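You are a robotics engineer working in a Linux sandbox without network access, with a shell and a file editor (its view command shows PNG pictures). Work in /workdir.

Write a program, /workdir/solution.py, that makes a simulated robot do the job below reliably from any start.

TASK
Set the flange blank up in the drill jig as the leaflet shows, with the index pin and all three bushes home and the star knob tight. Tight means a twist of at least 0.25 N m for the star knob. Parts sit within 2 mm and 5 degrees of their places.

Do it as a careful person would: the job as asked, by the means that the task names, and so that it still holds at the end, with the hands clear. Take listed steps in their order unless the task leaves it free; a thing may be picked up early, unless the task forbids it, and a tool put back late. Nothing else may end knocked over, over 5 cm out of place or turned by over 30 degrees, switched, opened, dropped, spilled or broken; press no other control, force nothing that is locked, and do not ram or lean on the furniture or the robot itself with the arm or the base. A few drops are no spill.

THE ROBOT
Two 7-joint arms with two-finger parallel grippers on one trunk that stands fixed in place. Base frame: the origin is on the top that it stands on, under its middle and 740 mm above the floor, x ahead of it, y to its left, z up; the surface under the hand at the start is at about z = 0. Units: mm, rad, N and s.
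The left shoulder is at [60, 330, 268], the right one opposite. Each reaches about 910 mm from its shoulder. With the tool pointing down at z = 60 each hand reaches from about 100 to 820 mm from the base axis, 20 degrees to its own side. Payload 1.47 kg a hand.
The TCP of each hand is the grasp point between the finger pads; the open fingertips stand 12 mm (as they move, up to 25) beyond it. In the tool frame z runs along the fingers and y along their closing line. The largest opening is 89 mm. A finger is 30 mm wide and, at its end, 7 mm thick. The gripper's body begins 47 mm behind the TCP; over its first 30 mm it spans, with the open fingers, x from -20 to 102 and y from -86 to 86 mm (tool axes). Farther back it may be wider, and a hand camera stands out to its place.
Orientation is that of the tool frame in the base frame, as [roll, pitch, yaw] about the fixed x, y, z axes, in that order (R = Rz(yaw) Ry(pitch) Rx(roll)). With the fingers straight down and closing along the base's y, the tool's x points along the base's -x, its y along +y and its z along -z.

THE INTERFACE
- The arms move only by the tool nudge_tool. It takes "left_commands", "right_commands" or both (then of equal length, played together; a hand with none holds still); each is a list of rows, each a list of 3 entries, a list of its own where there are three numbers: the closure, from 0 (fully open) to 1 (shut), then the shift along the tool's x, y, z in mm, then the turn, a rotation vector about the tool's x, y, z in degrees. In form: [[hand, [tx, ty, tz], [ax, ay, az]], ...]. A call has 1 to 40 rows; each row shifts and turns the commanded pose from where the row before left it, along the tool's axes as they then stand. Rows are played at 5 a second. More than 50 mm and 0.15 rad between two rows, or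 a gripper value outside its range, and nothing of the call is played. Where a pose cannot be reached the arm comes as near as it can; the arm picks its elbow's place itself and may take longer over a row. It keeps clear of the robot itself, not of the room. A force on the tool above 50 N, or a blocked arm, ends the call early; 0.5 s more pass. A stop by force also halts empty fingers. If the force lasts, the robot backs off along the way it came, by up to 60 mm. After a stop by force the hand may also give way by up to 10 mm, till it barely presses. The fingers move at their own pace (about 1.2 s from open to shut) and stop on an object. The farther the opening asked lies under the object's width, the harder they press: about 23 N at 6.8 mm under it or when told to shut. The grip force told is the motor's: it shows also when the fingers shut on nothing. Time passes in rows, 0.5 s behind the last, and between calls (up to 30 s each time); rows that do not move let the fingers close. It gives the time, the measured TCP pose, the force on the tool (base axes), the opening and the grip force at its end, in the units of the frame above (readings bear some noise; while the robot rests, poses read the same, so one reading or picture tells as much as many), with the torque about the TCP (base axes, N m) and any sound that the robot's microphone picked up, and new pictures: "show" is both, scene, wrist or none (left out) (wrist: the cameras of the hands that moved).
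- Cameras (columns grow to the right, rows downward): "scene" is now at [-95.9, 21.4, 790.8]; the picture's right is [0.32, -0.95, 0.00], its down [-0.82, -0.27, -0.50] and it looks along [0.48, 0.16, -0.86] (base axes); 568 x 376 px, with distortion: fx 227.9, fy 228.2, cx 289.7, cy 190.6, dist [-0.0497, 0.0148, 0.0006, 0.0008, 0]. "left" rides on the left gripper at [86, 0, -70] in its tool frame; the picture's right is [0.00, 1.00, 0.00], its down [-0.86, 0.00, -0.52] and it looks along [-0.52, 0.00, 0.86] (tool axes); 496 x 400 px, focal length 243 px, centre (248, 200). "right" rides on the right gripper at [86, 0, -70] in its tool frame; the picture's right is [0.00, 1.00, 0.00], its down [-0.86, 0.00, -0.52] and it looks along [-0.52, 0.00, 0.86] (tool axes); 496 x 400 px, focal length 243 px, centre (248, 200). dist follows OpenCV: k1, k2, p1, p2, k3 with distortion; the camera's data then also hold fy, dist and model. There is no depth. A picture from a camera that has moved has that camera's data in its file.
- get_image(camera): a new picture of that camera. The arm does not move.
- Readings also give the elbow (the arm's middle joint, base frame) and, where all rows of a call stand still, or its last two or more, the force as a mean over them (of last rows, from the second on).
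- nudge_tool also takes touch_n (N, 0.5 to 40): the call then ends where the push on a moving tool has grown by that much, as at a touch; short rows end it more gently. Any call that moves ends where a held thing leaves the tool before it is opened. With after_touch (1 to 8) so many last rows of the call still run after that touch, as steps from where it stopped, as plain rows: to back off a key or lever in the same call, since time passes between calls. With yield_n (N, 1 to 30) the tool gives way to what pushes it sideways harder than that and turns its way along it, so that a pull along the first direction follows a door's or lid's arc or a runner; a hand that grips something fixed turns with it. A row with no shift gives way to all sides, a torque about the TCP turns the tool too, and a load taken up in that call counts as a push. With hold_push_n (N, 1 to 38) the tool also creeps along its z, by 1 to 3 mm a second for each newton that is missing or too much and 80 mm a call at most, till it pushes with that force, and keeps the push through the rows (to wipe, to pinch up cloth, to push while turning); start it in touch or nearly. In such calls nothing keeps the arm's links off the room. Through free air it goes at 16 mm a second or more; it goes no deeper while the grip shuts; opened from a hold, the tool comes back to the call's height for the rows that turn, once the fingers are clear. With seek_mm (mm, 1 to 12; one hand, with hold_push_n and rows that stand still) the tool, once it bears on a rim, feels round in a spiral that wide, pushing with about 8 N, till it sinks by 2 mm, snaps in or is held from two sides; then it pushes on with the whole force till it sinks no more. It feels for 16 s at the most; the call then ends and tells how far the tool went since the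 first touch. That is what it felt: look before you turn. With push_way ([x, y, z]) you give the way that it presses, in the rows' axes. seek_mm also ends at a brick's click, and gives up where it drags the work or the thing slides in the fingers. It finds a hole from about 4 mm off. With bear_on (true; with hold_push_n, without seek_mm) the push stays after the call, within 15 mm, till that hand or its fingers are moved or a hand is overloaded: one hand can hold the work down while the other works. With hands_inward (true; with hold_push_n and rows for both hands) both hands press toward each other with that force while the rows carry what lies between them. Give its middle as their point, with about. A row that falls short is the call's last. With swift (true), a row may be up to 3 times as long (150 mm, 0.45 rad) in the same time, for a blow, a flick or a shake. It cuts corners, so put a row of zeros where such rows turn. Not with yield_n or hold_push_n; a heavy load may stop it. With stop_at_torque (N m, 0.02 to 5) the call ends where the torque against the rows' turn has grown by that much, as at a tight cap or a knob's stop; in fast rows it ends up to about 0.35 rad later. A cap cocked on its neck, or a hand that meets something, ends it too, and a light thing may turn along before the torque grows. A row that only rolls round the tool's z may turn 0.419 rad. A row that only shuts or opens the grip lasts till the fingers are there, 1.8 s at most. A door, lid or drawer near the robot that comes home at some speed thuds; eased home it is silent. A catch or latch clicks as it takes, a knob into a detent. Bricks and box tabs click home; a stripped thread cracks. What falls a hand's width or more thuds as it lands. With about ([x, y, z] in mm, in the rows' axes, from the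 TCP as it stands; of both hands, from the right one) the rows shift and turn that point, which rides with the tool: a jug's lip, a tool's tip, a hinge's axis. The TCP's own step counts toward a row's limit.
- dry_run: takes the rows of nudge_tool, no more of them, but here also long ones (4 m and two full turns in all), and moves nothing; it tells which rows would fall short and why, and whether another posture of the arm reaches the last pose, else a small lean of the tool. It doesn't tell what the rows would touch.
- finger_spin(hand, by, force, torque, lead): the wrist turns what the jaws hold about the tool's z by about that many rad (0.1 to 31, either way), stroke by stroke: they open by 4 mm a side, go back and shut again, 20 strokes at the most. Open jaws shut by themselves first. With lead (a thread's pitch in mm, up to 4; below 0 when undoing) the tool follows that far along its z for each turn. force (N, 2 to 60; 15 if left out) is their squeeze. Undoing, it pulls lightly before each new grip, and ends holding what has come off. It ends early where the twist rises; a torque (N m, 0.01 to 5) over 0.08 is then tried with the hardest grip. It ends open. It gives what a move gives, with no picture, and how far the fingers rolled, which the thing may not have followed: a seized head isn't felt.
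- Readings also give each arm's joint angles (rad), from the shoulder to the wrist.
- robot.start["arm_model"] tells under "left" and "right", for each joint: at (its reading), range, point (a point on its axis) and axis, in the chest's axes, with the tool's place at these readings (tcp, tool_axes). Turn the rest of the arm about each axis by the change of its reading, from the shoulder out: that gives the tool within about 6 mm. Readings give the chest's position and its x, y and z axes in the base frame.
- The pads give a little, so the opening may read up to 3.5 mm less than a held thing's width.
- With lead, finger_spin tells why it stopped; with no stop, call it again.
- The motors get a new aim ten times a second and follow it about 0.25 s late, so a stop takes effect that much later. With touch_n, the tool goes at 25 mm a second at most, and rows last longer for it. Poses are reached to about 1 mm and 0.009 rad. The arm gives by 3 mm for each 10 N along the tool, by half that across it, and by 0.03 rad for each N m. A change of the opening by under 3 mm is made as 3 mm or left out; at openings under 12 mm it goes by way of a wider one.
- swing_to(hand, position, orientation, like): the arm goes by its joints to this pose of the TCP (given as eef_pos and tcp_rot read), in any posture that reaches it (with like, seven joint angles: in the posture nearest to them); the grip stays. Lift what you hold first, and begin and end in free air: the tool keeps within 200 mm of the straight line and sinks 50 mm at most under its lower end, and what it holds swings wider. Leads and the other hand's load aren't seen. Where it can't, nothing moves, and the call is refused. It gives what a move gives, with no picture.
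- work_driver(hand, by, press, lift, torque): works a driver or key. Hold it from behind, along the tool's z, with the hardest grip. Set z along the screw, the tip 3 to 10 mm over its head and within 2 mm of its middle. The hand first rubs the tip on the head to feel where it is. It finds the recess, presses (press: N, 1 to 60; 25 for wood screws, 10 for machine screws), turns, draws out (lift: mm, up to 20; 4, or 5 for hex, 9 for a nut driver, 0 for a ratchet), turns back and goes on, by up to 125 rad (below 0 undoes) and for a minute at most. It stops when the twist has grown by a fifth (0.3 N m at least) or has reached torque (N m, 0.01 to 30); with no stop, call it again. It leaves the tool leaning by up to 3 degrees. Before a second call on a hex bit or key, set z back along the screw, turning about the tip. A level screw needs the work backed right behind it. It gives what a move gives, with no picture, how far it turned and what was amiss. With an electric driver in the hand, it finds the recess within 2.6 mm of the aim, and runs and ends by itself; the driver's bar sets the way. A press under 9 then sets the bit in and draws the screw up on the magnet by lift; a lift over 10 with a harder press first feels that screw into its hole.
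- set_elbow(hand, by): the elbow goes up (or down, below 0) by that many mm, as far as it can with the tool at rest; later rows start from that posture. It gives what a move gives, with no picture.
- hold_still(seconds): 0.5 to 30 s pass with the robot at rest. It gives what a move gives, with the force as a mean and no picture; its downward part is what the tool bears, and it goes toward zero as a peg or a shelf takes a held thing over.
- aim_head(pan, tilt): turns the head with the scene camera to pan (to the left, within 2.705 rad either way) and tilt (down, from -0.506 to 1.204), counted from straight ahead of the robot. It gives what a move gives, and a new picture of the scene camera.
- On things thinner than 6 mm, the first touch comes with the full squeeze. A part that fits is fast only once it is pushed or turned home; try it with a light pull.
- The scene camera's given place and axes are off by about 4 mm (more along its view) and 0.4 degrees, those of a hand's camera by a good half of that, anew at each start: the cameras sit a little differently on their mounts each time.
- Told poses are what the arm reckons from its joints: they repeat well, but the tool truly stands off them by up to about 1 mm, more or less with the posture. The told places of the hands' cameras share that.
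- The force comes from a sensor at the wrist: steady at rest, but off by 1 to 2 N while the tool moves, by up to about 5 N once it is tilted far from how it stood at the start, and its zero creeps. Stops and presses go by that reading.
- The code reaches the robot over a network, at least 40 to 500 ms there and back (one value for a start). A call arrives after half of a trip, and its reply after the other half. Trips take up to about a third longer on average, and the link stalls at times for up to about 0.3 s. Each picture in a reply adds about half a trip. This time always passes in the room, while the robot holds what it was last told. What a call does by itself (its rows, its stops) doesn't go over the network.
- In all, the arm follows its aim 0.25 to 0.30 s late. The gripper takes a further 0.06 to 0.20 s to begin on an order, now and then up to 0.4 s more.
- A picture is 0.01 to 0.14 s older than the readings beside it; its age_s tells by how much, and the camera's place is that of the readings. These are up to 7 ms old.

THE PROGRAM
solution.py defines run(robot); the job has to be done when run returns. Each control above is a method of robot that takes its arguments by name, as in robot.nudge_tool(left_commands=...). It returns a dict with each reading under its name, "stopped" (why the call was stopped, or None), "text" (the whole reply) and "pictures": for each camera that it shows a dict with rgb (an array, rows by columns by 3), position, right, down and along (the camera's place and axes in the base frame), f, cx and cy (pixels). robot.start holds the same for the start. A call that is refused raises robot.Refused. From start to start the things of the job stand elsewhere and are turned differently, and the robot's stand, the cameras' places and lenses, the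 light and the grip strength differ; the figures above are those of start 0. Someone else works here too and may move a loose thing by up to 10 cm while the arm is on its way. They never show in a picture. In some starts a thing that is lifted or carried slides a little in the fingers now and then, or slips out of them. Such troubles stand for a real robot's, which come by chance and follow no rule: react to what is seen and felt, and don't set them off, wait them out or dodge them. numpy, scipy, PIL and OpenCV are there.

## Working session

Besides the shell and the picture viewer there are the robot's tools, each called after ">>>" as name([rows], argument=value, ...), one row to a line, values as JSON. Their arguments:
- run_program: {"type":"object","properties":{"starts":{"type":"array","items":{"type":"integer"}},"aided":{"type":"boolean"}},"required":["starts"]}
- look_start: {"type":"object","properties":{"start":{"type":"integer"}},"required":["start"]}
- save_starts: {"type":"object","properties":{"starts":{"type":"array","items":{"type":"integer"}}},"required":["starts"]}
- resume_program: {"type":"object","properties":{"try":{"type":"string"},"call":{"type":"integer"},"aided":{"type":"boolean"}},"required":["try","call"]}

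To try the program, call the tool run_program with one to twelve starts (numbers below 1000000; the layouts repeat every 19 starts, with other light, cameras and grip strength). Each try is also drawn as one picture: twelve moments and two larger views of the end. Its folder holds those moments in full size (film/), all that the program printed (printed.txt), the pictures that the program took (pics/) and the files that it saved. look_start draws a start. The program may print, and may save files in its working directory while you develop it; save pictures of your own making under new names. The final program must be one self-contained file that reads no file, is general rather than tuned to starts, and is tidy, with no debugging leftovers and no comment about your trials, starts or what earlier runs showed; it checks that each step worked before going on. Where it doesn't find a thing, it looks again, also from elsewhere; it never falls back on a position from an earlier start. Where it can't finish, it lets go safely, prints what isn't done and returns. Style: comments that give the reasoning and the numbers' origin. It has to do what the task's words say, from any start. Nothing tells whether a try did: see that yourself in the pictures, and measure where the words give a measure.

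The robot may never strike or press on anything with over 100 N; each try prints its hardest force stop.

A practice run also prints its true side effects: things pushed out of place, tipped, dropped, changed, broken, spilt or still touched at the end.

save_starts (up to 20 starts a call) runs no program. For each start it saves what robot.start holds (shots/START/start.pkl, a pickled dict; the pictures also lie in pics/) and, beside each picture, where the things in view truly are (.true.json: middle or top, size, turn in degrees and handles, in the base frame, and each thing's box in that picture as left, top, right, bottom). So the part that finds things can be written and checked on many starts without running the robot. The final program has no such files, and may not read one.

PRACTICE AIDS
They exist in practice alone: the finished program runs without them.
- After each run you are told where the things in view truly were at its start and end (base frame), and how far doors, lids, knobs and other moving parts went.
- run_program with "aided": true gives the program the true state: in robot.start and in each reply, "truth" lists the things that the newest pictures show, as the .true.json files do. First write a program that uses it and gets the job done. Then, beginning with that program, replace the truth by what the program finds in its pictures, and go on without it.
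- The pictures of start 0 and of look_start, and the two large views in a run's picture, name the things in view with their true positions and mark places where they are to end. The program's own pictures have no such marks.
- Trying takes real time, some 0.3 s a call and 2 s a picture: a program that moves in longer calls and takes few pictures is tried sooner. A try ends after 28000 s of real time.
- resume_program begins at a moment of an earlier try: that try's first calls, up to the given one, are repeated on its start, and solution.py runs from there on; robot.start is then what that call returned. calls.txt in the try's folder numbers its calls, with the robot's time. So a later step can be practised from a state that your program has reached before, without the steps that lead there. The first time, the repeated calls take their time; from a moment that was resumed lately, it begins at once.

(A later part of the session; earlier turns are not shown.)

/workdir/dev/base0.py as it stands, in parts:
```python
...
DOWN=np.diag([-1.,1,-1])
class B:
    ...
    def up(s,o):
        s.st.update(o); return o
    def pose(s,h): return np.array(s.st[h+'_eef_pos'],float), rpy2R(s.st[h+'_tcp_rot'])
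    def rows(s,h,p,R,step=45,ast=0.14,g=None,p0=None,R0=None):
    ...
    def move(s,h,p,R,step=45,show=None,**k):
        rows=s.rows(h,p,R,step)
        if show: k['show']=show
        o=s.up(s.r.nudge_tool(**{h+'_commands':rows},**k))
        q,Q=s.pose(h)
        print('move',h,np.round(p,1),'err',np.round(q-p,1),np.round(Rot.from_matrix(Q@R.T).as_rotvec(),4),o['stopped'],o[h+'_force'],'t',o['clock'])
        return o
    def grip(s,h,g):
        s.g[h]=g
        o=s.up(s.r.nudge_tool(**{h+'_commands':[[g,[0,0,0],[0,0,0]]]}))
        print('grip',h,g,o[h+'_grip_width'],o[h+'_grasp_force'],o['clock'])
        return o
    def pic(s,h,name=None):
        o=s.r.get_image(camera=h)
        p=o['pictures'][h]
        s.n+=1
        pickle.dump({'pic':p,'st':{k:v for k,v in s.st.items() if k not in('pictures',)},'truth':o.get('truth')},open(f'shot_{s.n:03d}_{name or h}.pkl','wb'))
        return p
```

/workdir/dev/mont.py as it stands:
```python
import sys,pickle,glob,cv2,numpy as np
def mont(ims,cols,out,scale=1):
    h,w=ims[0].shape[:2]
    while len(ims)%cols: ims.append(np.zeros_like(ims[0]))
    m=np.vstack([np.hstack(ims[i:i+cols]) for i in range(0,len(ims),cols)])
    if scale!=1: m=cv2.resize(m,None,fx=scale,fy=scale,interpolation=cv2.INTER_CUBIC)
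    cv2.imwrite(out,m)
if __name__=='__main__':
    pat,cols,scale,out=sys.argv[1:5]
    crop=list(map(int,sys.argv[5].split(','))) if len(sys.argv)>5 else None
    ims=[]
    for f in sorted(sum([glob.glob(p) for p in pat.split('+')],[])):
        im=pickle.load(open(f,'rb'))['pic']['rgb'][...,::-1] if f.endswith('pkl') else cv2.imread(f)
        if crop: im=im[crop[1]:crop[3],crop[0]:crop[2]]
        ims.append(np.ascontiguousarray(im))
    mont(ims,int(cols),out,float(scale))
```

View /workdir/pics/a.png

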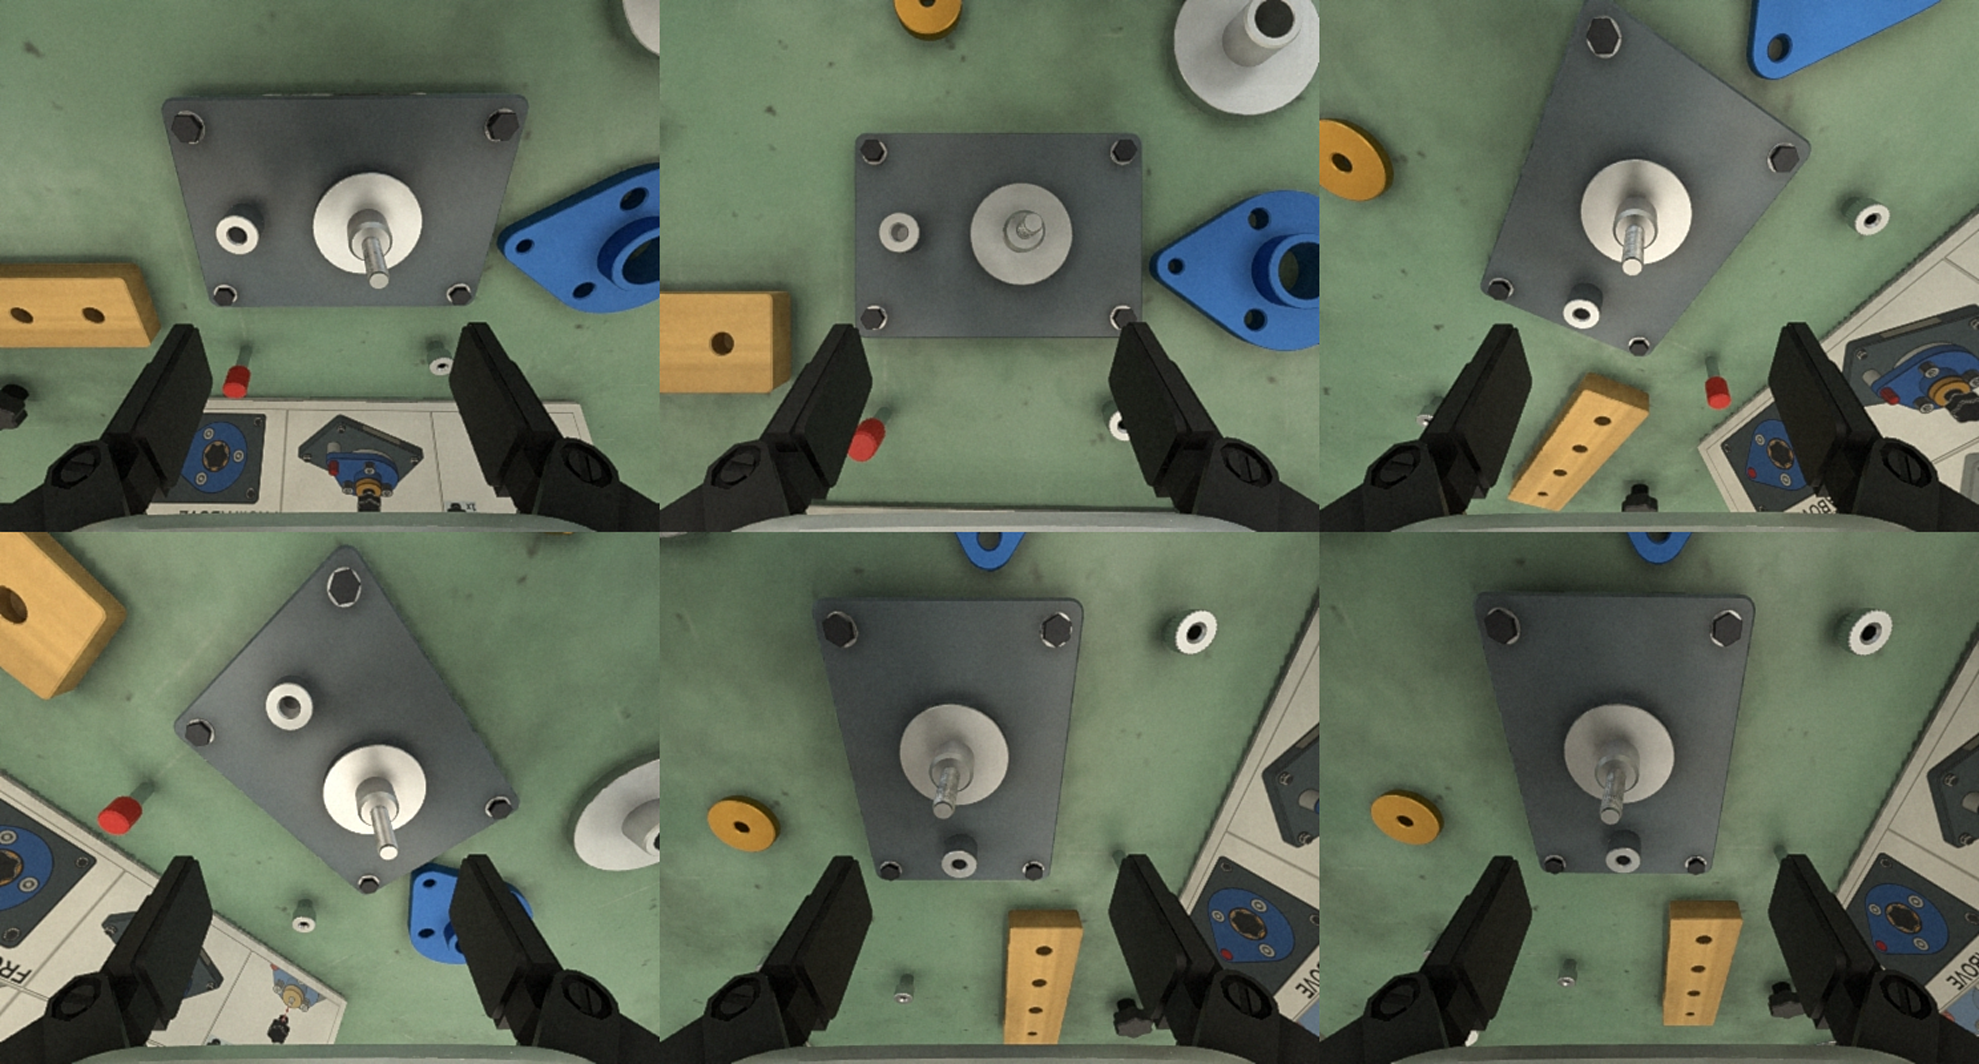

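View /workdir/pics/b.png

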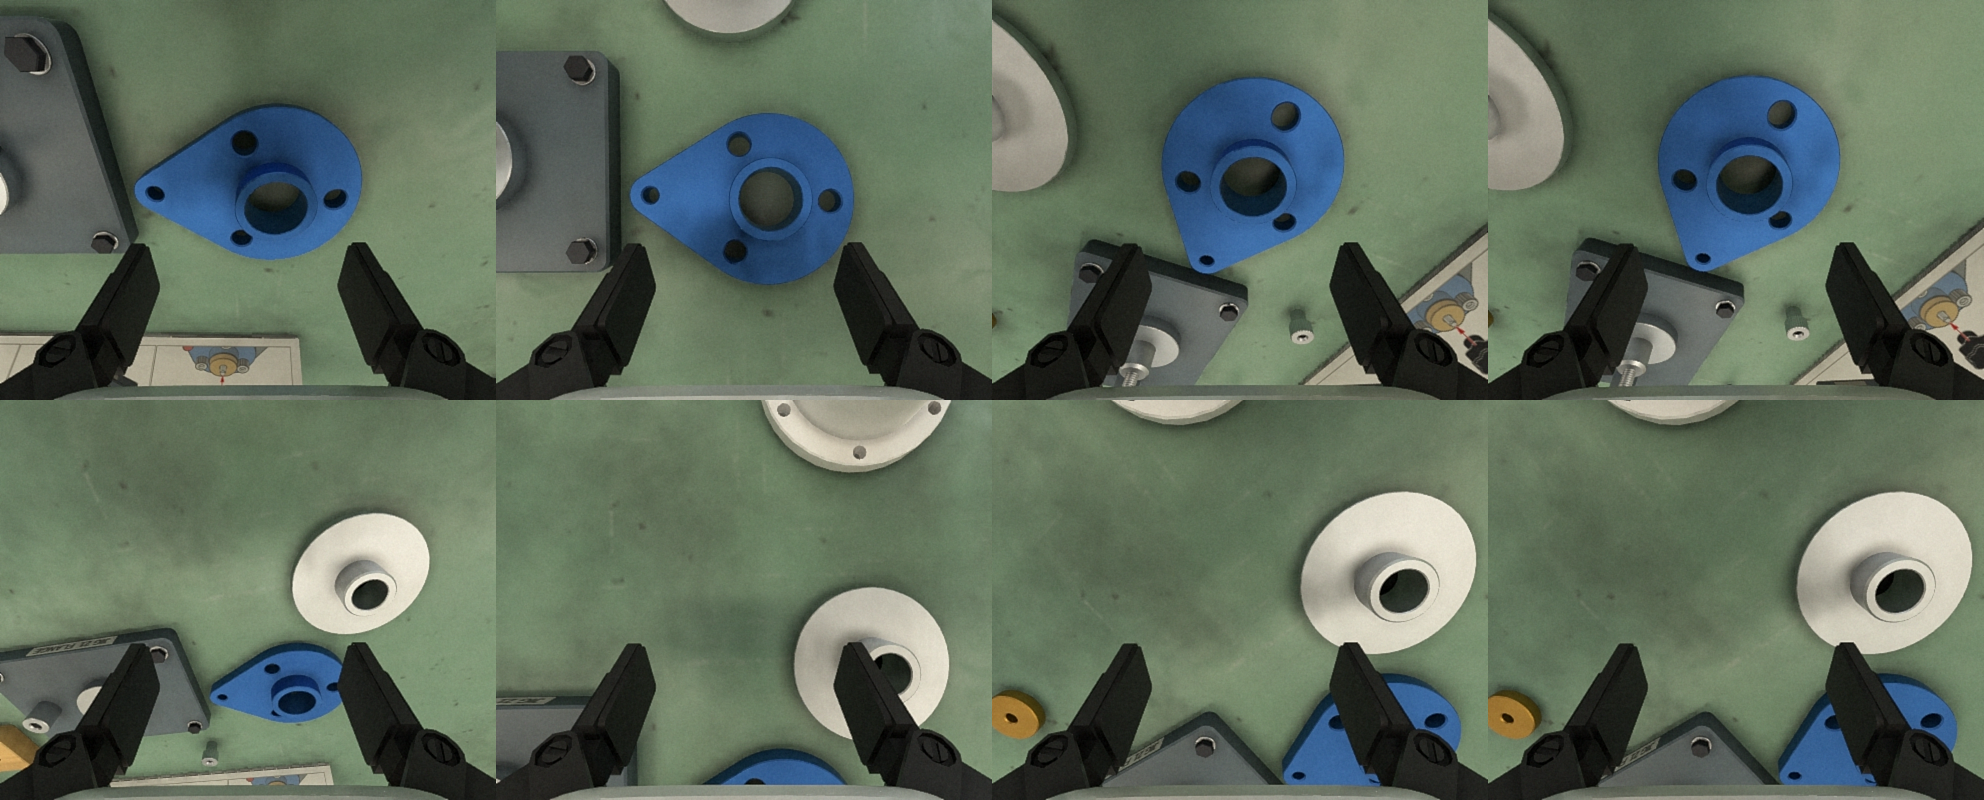

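View /workdir/pics/c.png

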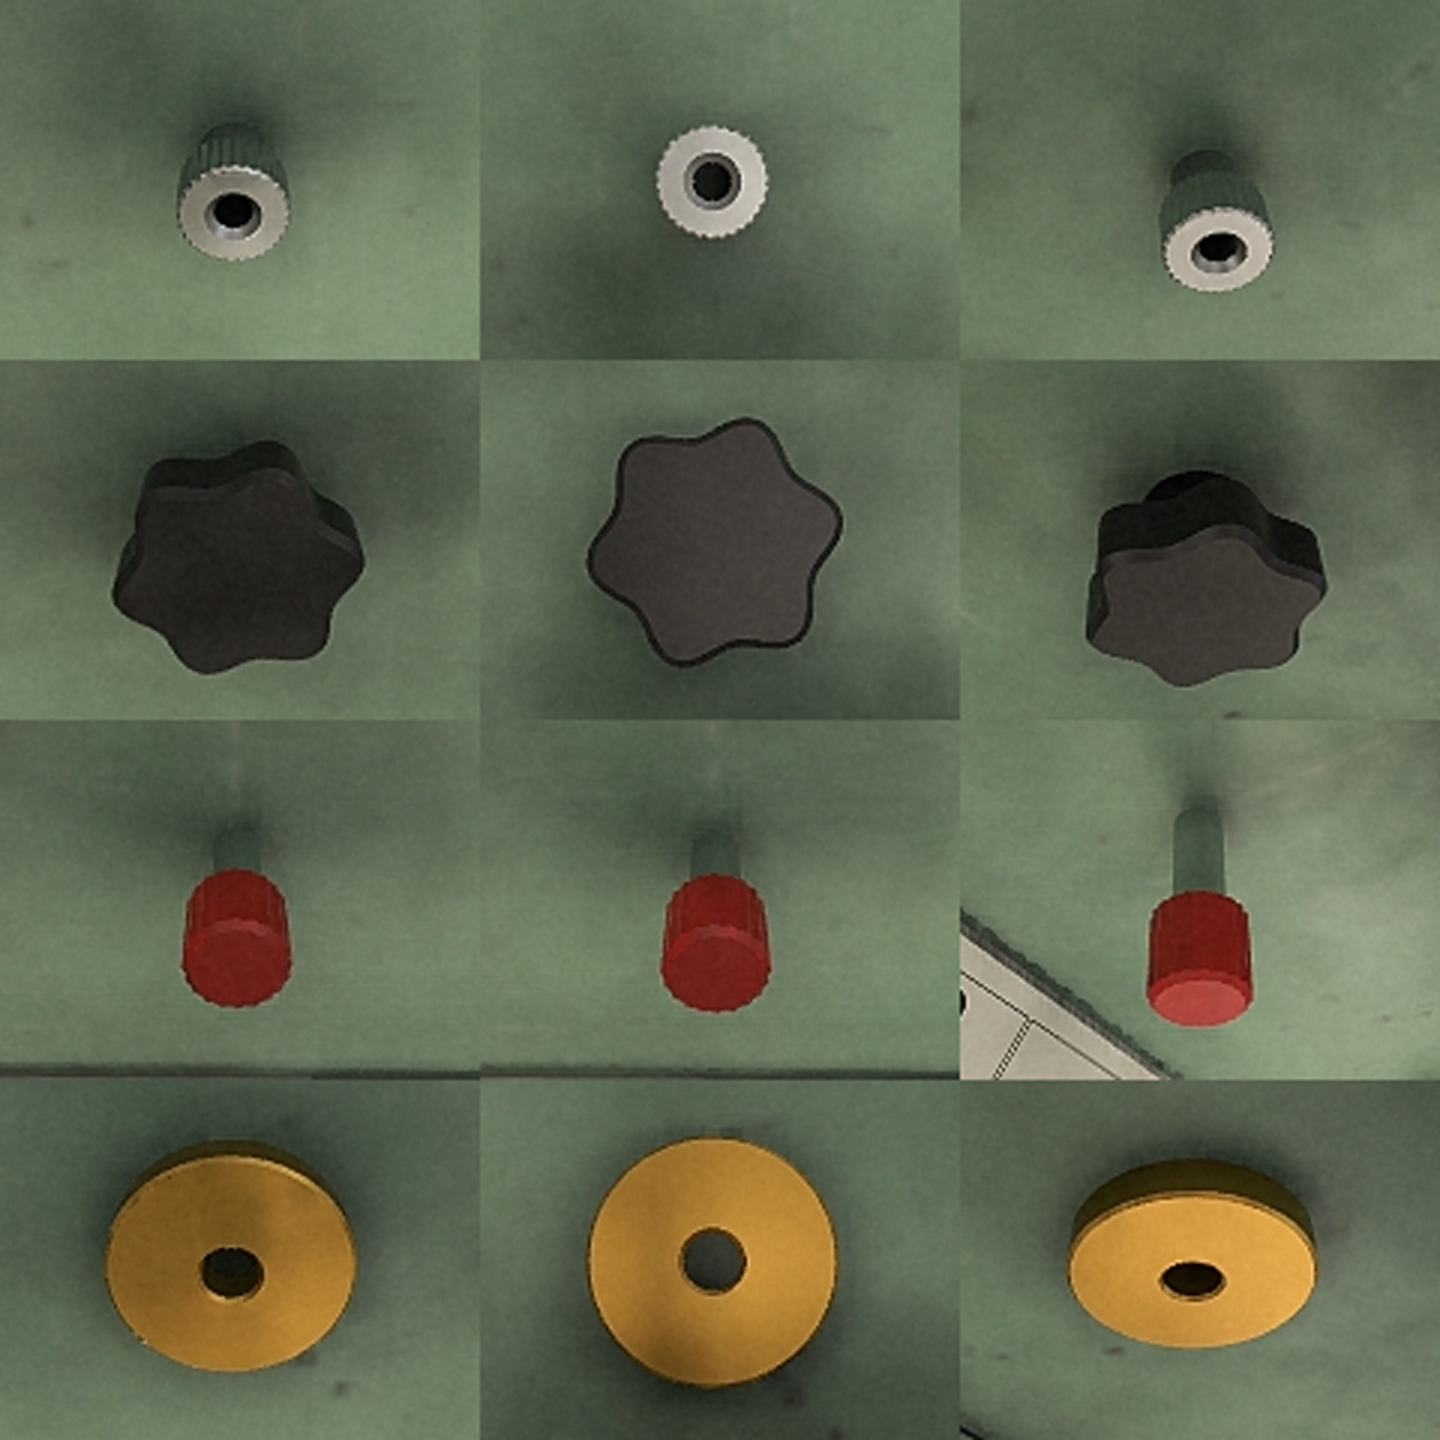

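```bash
cd /workdir; cat dev/base0.py > solution.py; cat >> solution.py <<'EOF'
def run(robot):
    b=B(robot)
    h='right'
    b.move(h,[330,-250,200],DOWN)
    def n(rows,**k):
        o=b.up(robot.nudge_tool(right_commands=rows,**k))
        p,R=b.pose(h)
        print(rows[0],len(rows),k,'->',p,np.round(Rot.from_matrix(R@DOWN.T).as_rotvec(),4),o['right_joint angles'],o['right_grip_width'],o['clock'],o['stopped'])
        return o
    Z=[0,0,0]
    for i in range(4): n([[0,Z,Z]])
    for i in range(6): n([[0,[0,0.1,0],Z]])
    for i in range(6): n([[0,[0,1,0],Z]])
    for i in range(6): n([[0,[0,-1,0],Z]])
    for i in range(8): n([[0,[0,0,10*(-1)**i],Z]])
    for i in range(4): n([[0,Z,[0,0,0.05]]])
    for i in range(6): n([[0,Z,[0,0,5*(-1)**i]]])
    for i in range(4): n([[0,[0,0,2*(-1)**i],Z]]*5,touch_n=3)
    for g in (0.2,0.4,0.5,0.6,0.7,0.8,0.9,1.0,0.6,0):
        n([[g,Z,Z]]); b.pic(h,f'g{g}')
    o=robot.dry_run(right_commands=[[0,[100,0,0],Z],[0,[150,0,0],Z],[0,Z,[0,0,170]],[0,Z,[0,0,170]]]); print(o)
    o=robot.dry_run(right_commands=[[0,[-100,0,0],Z]]); print(o)
    o=robot.dry_run(right_commands=[[0,Z,[0,0,-120]]]); print(o)
    o=robot.dry_run(right_commands=[[0,Z,[0,0,120]]]); print(o)
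    # touch the table with closed fingers
    b.grip(h,1.0)
    b.move(h,[250,-270,50],DOWN)
    o=n([[1,[0,0,2],Z]]*25,touch_n=3); print(o['text'])
    o=n([[1,Z,Z]]*3); print(o['text'])
    o=n([[1,[0,0,-10],Z]]); print(o['text'])
    b.grip(h,0.5)
    o=n([[.5,[0,0,1],Z]]*25,touch_n=2); print(o['text'])
    o=n([[.5,[0,0,-5],Z]]); print(o['text'])
    b.grip(h,0.)
    o=n([[0,[0,0,1],Z]]*25,touch_n=2); print(o['text'])
    o=n([[0,[0,0,-30],Z]]); print(o['text'])
    print([m for m in dir(robot) if not m.startswith('_')])
EOF
```

```text
(no output)
```

>>> run_program(starts=[1], aided=true)

```text
start 1: the program ran to its end; ended at 76 s after 80 calls; force stops 0; side effects: none; picture: runs/005_start1/film.png
truly, at the start (base frame, mm): flange blank middle [208.0, 255.0, 15.0], turned 5.0 degrees; jig plate middle [363.0, 263.0, 13.0], turned -92.0 degrees; drill bush middle [150.0, -119.0, 12.0], turned -6.0 degrees; drill bush middle [462.0, 166.0, 12.0], turned 35.0 degrees; drill bush middle [272.0, -169.0, 12.0], turned 178.0 degrees; index pin middle [464.0, 6.0, 22.0], turned -34.0 degrees; clamp washer middle [179.0, 38.0, 5.0], turned 96.0 degrees; star knob middle [520.0, -222.0, 14.0], turned -19.0 degrees; flange jig leaflet middle [627.0, 102.0, 133.0], turned -91.0 degrees; bush block middle [410.0, -170.0, 11.0], turned -90.0 degrees
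truly, at the end (base frame, mm): flange blank middle [208.0, 255.0, 15.0], turned 5.0 degrees; jig plate middle [363.0, 263.0, 13.0], turned -92.0 degrees; drill bush middle [150.0, -119.0, 12.0], turned -6.0 degrees; drill bush middle [462.0, 166.0, 12.0], turned 35.0 degrees; drill bush middle [272.0, -169.0, 12.0], turned 178.0 degrees; index pin middle [464.0, 6.0, 22.0], turned -34.0 degrees; clamp washer middle [179.0, 38.0, 5.0], turned 96.0 degrees; star knob middle [520.0, -222.0, 14.0], turned -19.0 degrees; bush block middle [410.0, -170.0, 11.0], turned -90.0 degrees; flange jig leaflet middle [627.0, 102.0, 133.0], turned -91.0 degrees; sealed tin middle [650.0, -430.0, 35.0], turned -102.0 degrees
elbow: [-10.1, -429.1, 540.0]
right joints allow a turn about the tool's z of: [5.411, -0.873]
chest position: [-0.1, -0.1, 268.1]
chest axes: [[1.0, 0.0, 0.0], [0.0, 1.0, 0.0], [0.0, 0.0, 1.0]]
head pan, tilt: [-0.026, 1.065]
grip right 0.0 88.8 0.1 70.8
[0, [0, 0, 1], [0, 0, 0]] 25 {'touch_n': 2} -> [ 249.5 -270.6   12.2] [-0.0016  0.002   0.0016] [0.689, -0.407, -0.677, 3.161, -0.707, 0.393, -2.423] 88.8 75.0 stopped in row 18 (right hand): the force on the tool changed by as much as was asked; the commanded pose now lies on the row's line, as far along as the tool got
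clock: 75.0
left_eef_pos: [457.9, 235.0, 304.9]
left_tcp_rot: [3.142, -0.002, 3.142]
left_force: [-0.1, 0.0, 0.0]
left_ft_torque: [0.01, -0.01, 0.0]
left_grip_width: 88.8
left_grasp_force: 0.1
left_joint angles: [1.243, -0.387, -0.853, 2.058, -0.293, 1.356, -2.649]
left_elbow: [71.8, 416.9, 552.0]
right_eef_pos: [249.5, -270.6, 12.2]
right_tcp_rot: [-3.14, -0.002, -3.14]
right_force: [-0.1, -0.1, 0.3]
right_ft_torque: [0.03, -0.03, 0.0]
right_grip_width: 88.8
right_grasp_force: 0.0
right_joint angles: [0.689, -0.407, -0.677, 3.161, -0.707, 0.393, -2.423]
right_elbow: [20.8, -405.1, 553.0]
right joints allow a turn about the tool's z of: [5.411, -0.873]
chest position: [-0.1, -0.1, 268.1]
chest axes: [[1.0, 0.0, 0.0], [0.0, 1.0, 0.0], [0.0, 0.0, 1.0]]
head pan, tilt: [-0.026, 1.065]
stopped in row 18 (right hand): the force on the tool changed by as much as was asked; the commanded pose now lies on the row's line, as far along as the tool got
[0, [0, 0, -30], [0, 0, 0]] 1 {} -> [ 250.  -270.1   42.1] [ 0.0006 -0.002   0.0016] [0.695, -0.67, -0.667, 3.159, -0.681, 0.656, -2.431] 88.8 75.8 None
clock: 75.8
left_eef_pos: [457.9, 235.2, 304.9]
left_tcp_rot: [3.142, -0.002, 3.142]
left_force: [0.0, -0.1, -0.1]
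left_ft_torque: [0.03, 0.01, 0.0]
left_grip_width: 88.8
left_grasp_force: 0.1
left_joint angles: [1.243, -0.387, -0.853, 2.058, -0.293, 1.358, -2.649]
left_elbow: [71.8, 416.9, 552.0]
right_eef_pos: [250.0, -270.1, 42.1]
right_tcp_rot: [3.141, 0.002, -3.14]
right_force: [0.1, -0.1, -0.1]
right_ft_torque: [0.02, 0.01, 0.0]
right_grip_width: 88.8
right_grasp_force: 0.0
right_joint angles: [0.695, -0.67, -0.667, 3.159, -0.681, 0.656, -2.431]
right_elbow: [-34.0, -451.0, 522.9]
right joints allow a turn about the tool's z of: [5.585, -0.873]
chest position: [-0.1, -0.1, 268.1]
chest axes: [[1.0, 0.0, 0.0], [0.0, 1.0, 0.0], [0.0, 0.0, 1.0]]
head pan, tilt: [-0.026, 1.065]
['Refused', 'start']
```

>>> save_starts(starts=[19,20,24,29,30,35,36,38,43,48,54,55])

```text
shots/19: start.pkl, pics/000_scene.true.json, pics/000_right.true.json, pics/000_left.true.json
shots/20: start.pkl, pics/000_scene.true.json, pics/000_right.true.json, pics/000_left.true.json
shots/24: start.pkl, pics/000_scene.true.json, pics/000_right.true.json, pics/000_left.true.json
shots/29: start.pkl, pics/000_scene.true.json, pics/000_right.true.json, pics/000_left.true.json
shots/30: start.pkl, pics/000_scene.true.json, pics/000_right.true.json, pics/000_left.true.json
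shots/35: start.pkl, pics/000_scene.true.json, pics/000_right.true.json, pics/000_left.true.json
shots/36: start.pkl, pics/000_scene.true.json, pics/000_right.true.json, pics/000_left.true.json
shots/38: start.pkl, pics/000_scene.true.json, pics/000_right.true.json, pics/000_left.true.json
shots/43: start.pkl, pics/000_scene.true.json, pics/000_right.true.json, pics/000_left.true.json
shots/48: start.pkl, pics/000_scene.true.json, pics/000_right.true.json, pics/000_left.true.json
shots/54: start.pkl, pics/000_scene.true.json, pics/000_right.true.json, pics/000_left.true.json
shots/55: start.pkl, pics/000_scene.true.json, pics/000_right.true.json, pics/000_left.true.json
```

```bash
cd /workdir; grep -E "^\[|^\{|^right_force|^grip|^move" runs/005_start1/printed.txt | cut -c1-420; cat > dev/lay.py <<'EOF'
import json,pickle,sys
for s in map(int,sys.argv[1:]):
    th={}
    for c in ['scene','left','right']:
        for t in json.load(open(f'shots/{s}/pics/000_{c}.true.json'))['things']:
            k=(t['name'],tuple(t['centre']))
            if k not in th: th[k]=[t,'']
            th[k][1]+=c[0]
    d=pickle.load(open(f'shots/{s}/start.pkl','rb'))
    print('---',s,s%19,d['left_eef_pos'],d['right_eef_pos'],d.get('head pan, tilt'),d['pictures']['scene']['position'], d['pictures']['left']['f'])
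    print('  '+'; '.join(f"{t['name'].split()[-1]} {int(t['centre'][0])},{int(t['centre'][1])},{int(t['centre'][2])}"+(f" y{int(t['yaw'])}" if t['tilt'] or t['name'] in('jig plate','bush block','flange jig leaflet') else '')+(f" TILT{t['tilt']}" if t['tilt'] else '') for k,(t,c) in sorted(th.items())))
EOF
python3 dev/lay.py 19 38 20 24 43 29 48 30 35 54 36 55
```

```text
move right [ 330 -250  200] err [-0.2  0.2  0.2] [0.0016 0.     0.0004] None [0.0, 0.1, -0.2] t 1.6
[0, [0, 0, 0], [0, 0, 0]] 1 {} -> [ 329.8 -249.7  200.1] [-0.0004 -0.      0.0004] [0.852, -0.737, -0.501, 2.676, -0.36, 1.164, -2.527] 88.8 2.5 None
[0, [0, 0, 0], [0, 0, 0]] 1 {} -> [ 329.8 -249.7  200.1] [-0.0004 -0.      0.0004] [0.852, -0.737, -0.501, 2.674, -0.36, 1.164, -2.527] 88.8 3.3 None
[0, [0, 0, 0], [0, 0, 0]] 1 {} -> [ 329.8 -249.7  200.1] [-0.0004 -0.      0.0004] [0.852, -0.737, -0.501, 2.674, -0.36, 1.164, -2.527] 88.8 4.1 None
[0, [0, 0, 0], [0, 0, 0]] 1 {} -> [ 329.8 -249.7  200.1] [-0.0004 -0.      0.0004] [0.852, -0.737, -0.501, 2.674, -0.36, 1.164, -2.527] 88.8 4.9 None
[0, [0, 0.1, 0], [0, 0, 0]] 1 {} -> [ 329.8 -249.7  200.1] [-0.0004 -0.      0.0004] [0.852, -0.737, -0.501, 2.674, -0.36, 1.164, -2.527] 88.8 5.7 None
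[0, [0, 0.1, 0], [0, 0, 0]] 1 {} -> [ 329.8 -249.7  200.1] [-0.0004 -0.      0.0004] [0.852, -0.737, -0.501, 2.674, -0.36, 1.164, -2.527] 88.8 6.5 None
[0, [0, 0.1, 0], [0, 0, 0]] 1 {} -> [ 329.8 -249.7  200.1] [-0.0004 -0.      0.0004] [0.852, -0.737, -0.501, 2.674, -0.36, 1.164, -2.527] 88.8 7.3 None
[0, [0, 0.1, 0], [0, 0, 0]] 1 {} -> [ 329.8 -249.7  200.1] [-0.0004 -0.      0.0004] [0.852, -0.737, -0.501, 2.674, -0.36, 1.164, -2.527] 88.8 8.1 None
[0, [0, 0.1, 0], [0, 0, 0]] 1 {} -> [ 329.8 -249.7  200.1] [-0.0004 -0.      0.0004] [0.852, -0.737, -0.501, 2.674, -0.36, 1.164, -2.527] 88.8 8.9 None
[0, [0, 0.1, 0], [0, 0, 0]] 1 {} -> [ 329.8 -249.7  200.1] [-0.0004 -0.      0.0004] [0.852, -0.737, -0.501, 2.674, -0.36, 1.164, -2.527] 88.8 9.7 None
[0, [0, 1, 0], [0, 0, 0]] 1 {} -> [ 329.8 -248.4  200.3] [-0.0004 -0.      0.0004] [0.855, -0.735, -0.499, 2.674, -0.358, 1.164, -2.525] 88.8 10.5 None
[0, [0, 1, 0], [0, 0, 0]] 1 {} -> [ 330.  -247.4  200. ] [-0.0004 -0.      0.0004] [0.857, -0.733, -0.497, 2.674, -0.356, 1.162, -2.524] 88.8 11.3 None
[0, [0, 1, 0], [0, 0, 0]] 1 {} -> [ 330.  -246.4  200.1] [-0.0004 -0.      0.0004] [0.859, -0.731, -0.497, 2.672, -0.354, 1.161, -2.522] 88.8 12.2 None
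[0, [0, 1, 0], [0, 0, 0]] 1 {} -> [ 330.  -245.4  200.3] [-0.0004 -0.      0.0004] [0.86, -0.728, -0.496, 2.672, -0.353, 1.159, -2.52] 88.8 13.0 None
[0, [0, 1, 0], [0, 0, 0]] 1 {} -> [ 330.3 -244.3  200.3] [-0.0004 -0.      0.0004] [0.862, -0.726, -0.494, 2.67, -0.351, 1.159, -2.517] 88.8 13.8 None
[0, [0, 1, 0], [0, 0, 0]] 1 {} -> [ 330.2 -243.3  200. ] [-0.0004 -0.      0.0004] [0.864, -0.724, -0.494, 2.67, -0.351, 1.157, -2.515] 88.8 14.6 None
[0, [0, -1, 0], [0, 0, 0]] 1 {} -> [ 330.2 -244.4  200.2] [-0.0004 -0.      0.0004] [0.862, -0.726, -0.496, 2.67, -0.351, 1.159, -2.519] 88.8 15.4 None
[0, [0, -1, 0], [0, 0, 0]] 1 {} -> [ 330.3 -245.7  200.1] [-0.0004 -0.      0.0004] [0.86, -0.728, -0.496, 2.672, -0.353, 1.159, -2.52] 88.8 16.2 None
[0, [0, -1, 0], [0, 0, 0]] 1 {} -> [ 330.3 -246.7  200.1] [-0.0004 -0.      0.0004] [0.857, -0.73, -0.497, 2.672, -0.354, 1.161, -2.522] 88.8 17.0 None
[0, [0, -1, 0], [0, 0, 0]] 1 {} -> [ 330.  -247.6  200.1] [-0.0004 -0.      0.0004] [0.855, -0.733, -0.499, 2.674, -0.356, 1.161, -2.524] 88.8 17.8 None
[0, [0, -1, 0], [0, 0, 0]] 1 {} -> [ 330.1 -248.6  199.9] [-0.0004 -0.      0.0004] [0.853, -0.735, -0.499, 2.674, -0.358, 1.162, -2.525] 88.8 18.6 None
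[0, [0, -1, 0], [0, 0, 0]] 1 {} -> [ 329.8 -249.7  199.8] [-0.0004 -0.      0.0004] [0.852, -0.737, -0.501, 2.676, -0.36, 1.162, -2.527] 88.8 19.4 None
[0, [0, 0, 10], [0, 0, 0]] 1 {} -> [ 330.2 -249.5  190.2] [-0.0016  0.002   0.0004] [0.852, -0.723, -0.511, 2.695, -0.367, 1.131, -2.527] 88.8 20.2 None
[0, [0, 0, -10], [0, 0, 0]] 1 {} -> [ 330.  -249.7  200.2] [-0.0004 -0.      0.0004] [0.852, -0.738, -0.499, 2.676, -0.36, 1.162, -2.527] 88.8 21.1 None
[0, [0, 0, 10], [0, 0, 0]] 1 {} -> [ 329.7 -249.3  189.8] [-0.0004  0.002   0.0004] [0.85, -0.724, -0.511, 2.697, -0.367, 1.131, -2.527] 88.8 21.9 None
[0, [0, 0, -10], [0, 0, 0]] 1 {} -> [ 330.2 -249.7  200.7] [-0.0004 -0.      0.0004] [0.852, -0.737, -0.499, 2.674, -0.358, 1.164, -2.529] 88.8 22.7 None
[0, [0, 0, 10], [0, 0, 0]] 1 {} -> [ 329.9 -249.4  190. ] [-0.0016 -0.      0.0004] [0.848, -0.724, -0.51, 2.697, -0.367, 1.131, -2.527] 88.8 23.5 None
[0, [0, 0, -10], [0, 0, 0]] 1 {} -> [ 330.  -249.8  200.6] [-0.0004 -0.      0.0004] [0.85, -0.737, -0.499, 2.674, -0.358, 1.164, -2.529] 88.8 24.3 None
[0, [0, 0, 10], [0, 0, 0]] 1 {} -> [ 329.6 -249.2  189.9] [-0.0004 -0.      0.0004] [0.848, -0.724, -0.508, 2.697, -0.365, 1.131, -2.527] 88.8 25.1 None
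[0, [0, 0, -10], [0, 0, 0]] 1 {} -> [ 329.9 -249.7  200.7] [-0.0004 -0.      0.0004] [0.85, -0.738, -0.497, 2.674, -0.358, 1.164, -2.529] 88.8 25.9 None
[0, [0, 0, 0], [0, 0, 0.05]] 1 {} -> [ 330.  -249.7  200.3] [-0.0004 -0.      0.0004] [0.85, -0.737, -0.497, 2.674, -0.358, 1.164, -2.529] 88.8 26.7 None
[0, [0, 0, 0], [0, 0, 0.05]] 1 {} -> [ 329.9 -249.7  200.3] [-0.0004 -0.      0.0004] [0.85, -0.737, -0.497, 2.674, -0.358, 1.164, -2.529] 88.8 27.5 None
[0, [0, 0, 0], [0, 0, 0.05]] 1 {} -> [ 329.9 -249.7  200.3] [-0.0004 -0.      0.0004] [0.85, -0.737, -0.497, 2.674, -0.358, 1.164, -2.529] 88.8 28.3 None
[0, [0, 0, 0], [0, 0, 0.05]] 1 {} -> [ 330.  -249.7  200.3] [-0.0004 -0.      0.0004] [0.85, -0.737, -0.497, 2.674, -0.358, 1.164, -2.529] 88.8 29.1 None
[0, [0, 0, 0], [0, 0, 5]] 1 {} -> [ 330.  -249.6  200.3] [-0.0006  0.     -0.0906] [0.829, -0.728, -0.48, 2.676, -0.342, 1.157, -2.45] 88.8 30.0 None
[0, [0, 0, 0], [0, 0, -5]] 1 {} -> [ 330.  -249.6  200.1] [-0.0006  0.     -0.0036] [0.848, -0.735, -0.497, 2.676, -0.356, 1.162, -2.525] 88.8 30.8 None
[0, [0, 0, 0], [0, 0, 5]] 1 {} -> [ 330.2 -249.7  200.2] [ 0.0004 -0.     -0.0926] [0.827, -0.728, -0.48, 2.676, -0.342, 1.157, -2.45] 88.8 31.6 None
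[0, [0, 0, 0], [0, 0, -5]] 1 {} -> [ 330.1 -249.8  200. ] [-0.0004  0.     -0.0046] [0.846, -0.735, -0.497, 2.676, -0.356, 1.162, -2.525] 88.8 32.4 None
[0, [0, 0, 0], [0, 0, 5]] 1 {} -> [ 330.3 -249.8  200.1] [-0.0006  0.     -0.0946] [0.826, -0.728, -0.478, 2.676, -0.342, 1.155, -2.45] 88.8 33.2 None
[0, [0, 0, 0], [0, 0, -5]] 1 {} -> [ 330.2 -249.9  199.9] [-0.0006  0.     -0.0056] [0.845, -0.735, -0.496, 2.676, -0.356, 1.161, -2.525] 88.8 34.0 None
[0, [0, 0, 2], [0, 0, 0]] 5 {'touch_n': 3} -> [ 330.  -249.8  190.3] [-0.0016  0.     -0.0066] [0.843, -0.723, -0.504, 2.697, -0.363, 1.129, -2.524] 88.8 35.6 None
[0, [0, 0, -2], [0, 0, 0]] 5 {'touch_n': 3} -> [ 330.5 -249.5  200.2] [ 0.0006 -0.     -0.0066] [0.845, -0.733, -0.494, 2.674, -0.354, 1.161, -2.524] 88.8 37.2 None
[0, [0, 0, 2], [0, 0, 0]] 5 {'touch_n': 3} -> [ 330.2 -249.3  190.4] [-0.0016  0.     -0.0066] [0.843, -0.721, -0.504, 2.697, -0.361, 1.129, -2.524] 88.8 38.8 None
[0, [0, 0, -2], [0, 0, 0]] 5 {'touch_n': 3} -> [ 329.9 -249.6  200.4] [ 0.0006 -0.002  -0.0066] [0.843, -0.735, -0.492, 2.676, -0.354, 1.162, -2.524] 88.8 40.4 None
[0.2, [0, 0, 0], [0, 0, 0]] 1 {} -> [ 329.9 -249.6  200.3] [ 0.0006 -0.002  -0.0066] [0.843, -0.735, -0.492, 2.676, -0.354, 1.162, -2.524] 70.8 41.6 None
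[0.4, [0, 0, 0], [0, 0, 0]] 1 {} -> [ 329.9 -249.6  200.3] [ 0.0006 -0.002  -0.0066] [0.843, -0.735, -0.492, 2.676, -0.354, 1.162, -2.524] 52.8 43.0 None
[0.5, [0, 0, 0], [0, 0, 0]] 1 {} -> [ 329.9 -249.6  200.3] [ 0.0006 -0.002  -0.0066] [0.843, -0.735, -0.492, 2.676, -0.354, 1.162, -2.524] 44.9 44.1 None
[0.6, [0, 0, 0], [0, 0, 0]] 1 {} -> [ 329.9 -249.6  200.3] [ 0.0006 -0.002  -0.0066] [0.843, -0.735, -0.492, 2.676, -0.354, 1.162, -2.524] 36.0 45.8 None
[0.7, [0, 0, 0], [0, 0, 0]] 1 {} -> [ 329.9 -249.6  200.2] [ 0.0006 -0.002  -0.0066] [0.843, -0.735, -0.492, 2.676, -0.354, 1.162, -2.524] 26.8 47.1 None
[0.8, [0, 0, 0], [0, 0, 0]] 1 {} -> [ 329.9 -249.6  200.2] [ 0.0006 -0.002  -0.0066] [0.843, -0.735, -0.492, 2.676, -0.354, 1.162, -2.524] 18.0 48.5 None
[0.9, [0, 0, 0], [0, 0, 0]] 1 {} -> [ 329.9 -249.6  200.2] [ 0.0006 -0.002  -0.0066] [0.843, -0.735, -0.492, 2.676, -0.354, 1.162, -2.524] 7.9 49.8 None
[1.0, [0, 0, 0], [0, 0, 0]] 1 {} -> [ 329.9 -249.6  200.2] [ 0.0006 -0.002  -0.0066] [0.843, -0.735, -0.492, 2.676, -0.354, 1.162, -2.524] 0.0 50.9 None
[0.6, [0, 0, 0], [0, 0, 0]] 1 {} -> [ 329.9 -249.6  200.2] [ 0.0006 -0.002  -0.0066] [0.843, -0.735, -0.492, 2.676, -0.354, 1.162, -2.524] 36.0 52.5 None
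[0, [0, 0, 0], [0, 0, 0]] 1 {} -> [ 330.  -249.6  200.1] [ 0.0006 -0.002  -0.0066] [0.843, -0.735, -0.494, 2.676, -0.354, 1.161, -2.524] 88.8 54.2 None
{'stopped': None, 'text': "right hand would fall short: row 2, 3, 4 (row 2: the arm would meet the robot's body; short by 80.0 mm and 0.0 rad; no clear posture reaches the last pose from here)", 'right hand would fall short': "row 2, 3, 4 (row 2: the arm would meet the robot's body; short by 80.0 mm and 0.0 rad; no clear posture reaches the last pose from here)", 'truth': [{'name': 'flange blank', 'centre': [208.0, 2
{'stopped': None, 'text': 'every row is in reach', 'every row is in reach': '', 'truth': [{'name': 'flange blank', 'centre': [208.0, 255.0, 15.0], 'size': [100.0, 100.0, 30.0], 'yaw': 5.0, 'tilt': 0, 'foot_top_z': [0.0, 30.0]}, {'name': 'jig plate', 'centre': [363.0, 263.0, 13.0], 'size': [141.0, 108.0, 26.0], 'yaw': -92.0, 'tilt': 0, 'foot_top_z': [0.0, 26.0]}, {'name': 'drill bush', 'centre': [150.0, -119.0, 12.0],
{'stopped': None, 'text': 'right hand would fall short: row 1 (row 1: joint 2, 7 at its end (1 is at the shoulder); short by 2.0 mm and 0.611 rad; another posture of the arm reaches the last pose)', 'right hand would fall short': 'row 1 (row 1: joint 2, 7 at its end (1 is at the shoulder); short by 2.0 mm and 0.611 rad; another posture of the arm reaches the last pose)', 'truth': [{'name': 'flange blank', 'centre': [
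{'stopped': None, 'text': 'every row is in reach', 'every row is in reach': '', 'truth': [{'name': 'flange blank', 'centre': [208.0, 255.0, 15.0], 'size': [100.0, 100.0, 30.0], 'yaw': 5.0, 'tilt': 0, 'foot_top_z': [0.0, 30.0]}, {'name': 'jig plate', 'centre': [363.0, 263.0, 13.0], 'size': [141.0, 108.0, 26.0], 'yaw': -92.0, 'tilt': 0, 'foot_top_z': [0.0, 26.0]}, {'name': 'drill bush', 'centre': [150.0, -119.0, 12.0],
grip right 1.0 0.0 15.7 56.6
move right [ 250 -270   50] err [ 0.  -0.3  0.3] [0.0004 0.004  0.0016] None [0.0, 0.0, -0.2] t 58.0
[1, [0, 0, 2], [0, 0, 0]] 25 {'touch_n': 3} -> [ 250.  -270.1   24.2] [-0.0016  0.002   0.0016] [0.688, -0.513, -0.663, 3.161, -0.684, 0.499, -2.431] 0.0 61.6 stopped in row 15 (right hand): the force on the tool changed by as much as was asked; the commanded pose now lies on the row's line, as far along as the tool got
right_force: [-0.1, 0.2, 0.4]
[1, [0, 0, 0], [0, 0, 0]] 3 {} -> [ 250.  -270.2   24.2] [-0.0016  0.002   0.0016] [0.686, -0.513, -0.663, 3.161, -0.684, 0.499, -2.431] 0.0 62.8 None
right_force: [0.0, 0.2, 0.5]
[1, [0, 0, -10], [0, 0, 0]] 1 {} -> [ 249.3 -269.9   34.2] [0.0004 0.002  0.0016] [0.679, -0.602, -0.649, 3.163, -0.667, 0.586, -2.442] 0.0 63.6 None
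right_force: [-0.3, -0.1, -0.1]
grip right 0.5 44.4 0.1 65.2
[0.5, [0, 0, 1], [0, 0, 0]] 25 {'touch_n': 2} -> [ 250.5 -269.9   23.5] [0.0004 0.002  0.0016] [0.688, -0.504, -0.665, 3.161, -0.686, 0.492, -2.433] 44.4 68.4 stopped in row 13 (right hand): the force on the tool changed by as much as was asked; the commanded pose now lies on the row's line, as far along as the tool got
right_force: [-0.5, -0.4, 1.2]
[0.5, [0, 0, -5], [0, 0, 0]] 1 {} -> [ 250.1 -270.    28.5] [0.0004 0.002  0.0016] [0.684, -0.548, -0.658, 3.161, -0.677, 0.532, -2.436] 44.4 69.2 None
right_force: [-0.4, -0.1, 0.0]
grip right 0.0 88.8 0.1 70.8
[0, [0, 0, 1], [0, 0, 0]] 25 {'touch_n': 2} -> [ 249.5 -270.6   12.2] [-0.0016  0.002   0.0016] [0.689, -0.407, -0.677, 3.161, -0.707, 0.393, -2.423] 88.8 75.0 stopped in row 18 (right hand): the force on the tool changed by as much as was asked; the commanded pose now lies on the row's line, as far along as the tool got
right_force: [-0.1, -0.1, 0.3]
[0, [0, 0, -30], [0, 0, 0]] 1 {} -> [ 250.  -270.1   42.1] [ 0.0006 -0.002   0.0016] [0.695, -0.67, -0.667, 3.159, -0.681, 0.656, -2.431] 88.8 75.8 None
right_force: [0.1, -0.1, -0.1]
['Refused', 'start']
--- 19 0 [339.2, 195.6, 374.1] [372.0, -122.5, 320.1] None [-4097.6  -523.2  1363.3] 242.7
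  block 441,-77,11 y-88; washer 480,189,5; bush 200,-3,12; bush 495,-13,10 y91 TILT90; bush 584,-144,12; blank 253,158,15; leaflet 668,189,133 y-87; pin 498,77,22; plate 443,390,13 y-25; knob 250,-93,14
--- 38 0 [401.2, 229.6, 290.2] [318.0, -42.8, 367.0] None [-1560.7   660.6  1445.9] 242.7
  block 441,-77,11 y-88; washer 480,189,5; bush 200,-3,12; bush 495,-13,10 y91 TILT90; bush 584,-144,12; blank 253,158,15; leaflet 668,189,133 y-87; pin 498,77,22; plate 443,390,13 y-25; knob 250,-93,14
--- 20 1 [351.5, 172.1, 348.6] [365.6, -141.3, 373.7] [0.133, 1.101] [-97.    8.5 787. ] 242.7
  block 410,-170,11 y-90; washer 179,38,5; bush 150,-119,12; bush 272,-169,12; bush 462,166,12; blank 208,255,15; leaflet 627,102,133 y-91; pin 464,6,22; plate 363,263,13 y-92; knob 520,-222,14
--- 24 5 [366.1, 388.1, 314.4] [388.2, -51.4, 357.1] [0.216, 1.045] [-94.2  14.5 790.6] 242.7
  block 410,-70,11 y-90; washer 305,65,5; bush 145,174,12; bush 257,2,12; bush 308,-43,12; blank 192,288,15; leaflet 593,130,133 y-98; pin 210,12,22; plate 465,530,13 y118; knob 319,-210,14
--- 43 5 [362.0, 288.3, 343.7] [461.7, -32.1, 302.0] [0.394, 1.025] [-96.5  26.4 792. ] 242.7
  block 410,-70,11 y-90; washer 305,65,5; bush 145,174,12; bush 257,2,12; bush 308,-43,12; blank 192,288,15; leaflet 593,130,133 y-98; pin 210,12,22; plate 465,530,13 y118; tin 650,-330,35; knob 319,-210,14
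--- 29 10 [395.7, 332.4, 318.1] [461.9, -28.3, 306.6] [0.251, 1.182] [-104.1   14.4  782.1] 242.7
  block 360,-170,11 y-90; brush 588,575,6; washer 368,234,5; bush 266,-205,12; bush 292,-61,12; bush 379,57,12; blank 131,95,15; leaflet 581,41,133 y-89; pin 285,-162,22; plate 229,407,13 y120; knob 90,-204,14
--- 48 10 [385.7, 372.9, 335.1] [462.7, -15.0, 307.9] None [-3178.3   136.4  1452.4] 242.7
  block 360,-170,11 y-90; brush 588,575,6; washer 368,234,5; bush 379,57,12; blank 131,95,15; leaflet 581,41,133 y-89; plate 229,407,13 y120; knob 90,-204,14
--- 30 11 [425.0, 465.7, 348.8] [389.1, 42.3, 299.6] [0.393, 1.009] [-95.6  26.7 793.1] 242.7
  block 410,-70,11 y-90; brush 638,675,6; washer 267,10,5; bush 211,140,12; bush 482,108,12; bush 494,-90,12; blank 274,479,15; leaflet 622,210,133 y-91; pin 270,1,31; plate 433,437,13 y-90; knob 247,281,14
--- 35 16 [446.9, 229.4, 308.6] [360.5, -153.3, 335.7] None [-742.1  752.2 1604.7] 242.7
  block 460,-220,11 y-90; washer 242,40,5; bush 170,-93,12; bush 256,-52,12; bush 343,-99,12; blank 269,149,15; leaflet 629,-73,133 y-97; pin 207,-140,22; plate 325,365,13 y128; knob 469,-408,14
--- 54 16 [348.0, 180.7, 350.4] [368.4, -130.8, 353.8] [0.073, 1.096] [-96.2   4.7 787.3] 242.7
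  block 460,-220,11 y-90; washer 242,40,5; bush 170,-93,12; bush 256,-52,12; bush 343,-99,12; blank 269,149,15; leaflet 629,-73,133 y-97; pin 207,-140,22; plate 325,365,13 y128; knob 469,-408,14
--- 36 17 [352.5, 300.0, 359.8] [388.6, -49.4, 325.2] None [-2180.2  2004.5  1346.3] 242.7
  block 460,-70,11 y-90; washer 218,32,5; bush 284,-116,12; bush 517,150,12 y-91 TILT180; bush 560,-267,12; blank 542,573,15; leaflet 653,253,133 y-82; pin 348,30,22; plate 353,391,13 y100; knob 564,-164,14
--- 55 17 [379.5, 265.2, 347.7] [528.2, -72.4, 353.1] [0.18, 1.014] [-91.7  12.4 792.7] 242.7
  block 460,-70,11 y-90; washer 218,32,5; bush 284,-116,12; bush 517,150,12 y-91 TILT180; bush 560,-267,12; blank 542,573,15; leaflet 653,253,133 y-82; pin 348,30,22; plate 353,391,13 y100; tin 700,-330,35; knob 564,-164,14
```

```bash
cd /workdir; python3 dev/mont.py 'runs/004_start1/shot_00[1234]_jig.pkl' 2 4 pics/a.png 130,110,370,270
```

```text
(no output)
```

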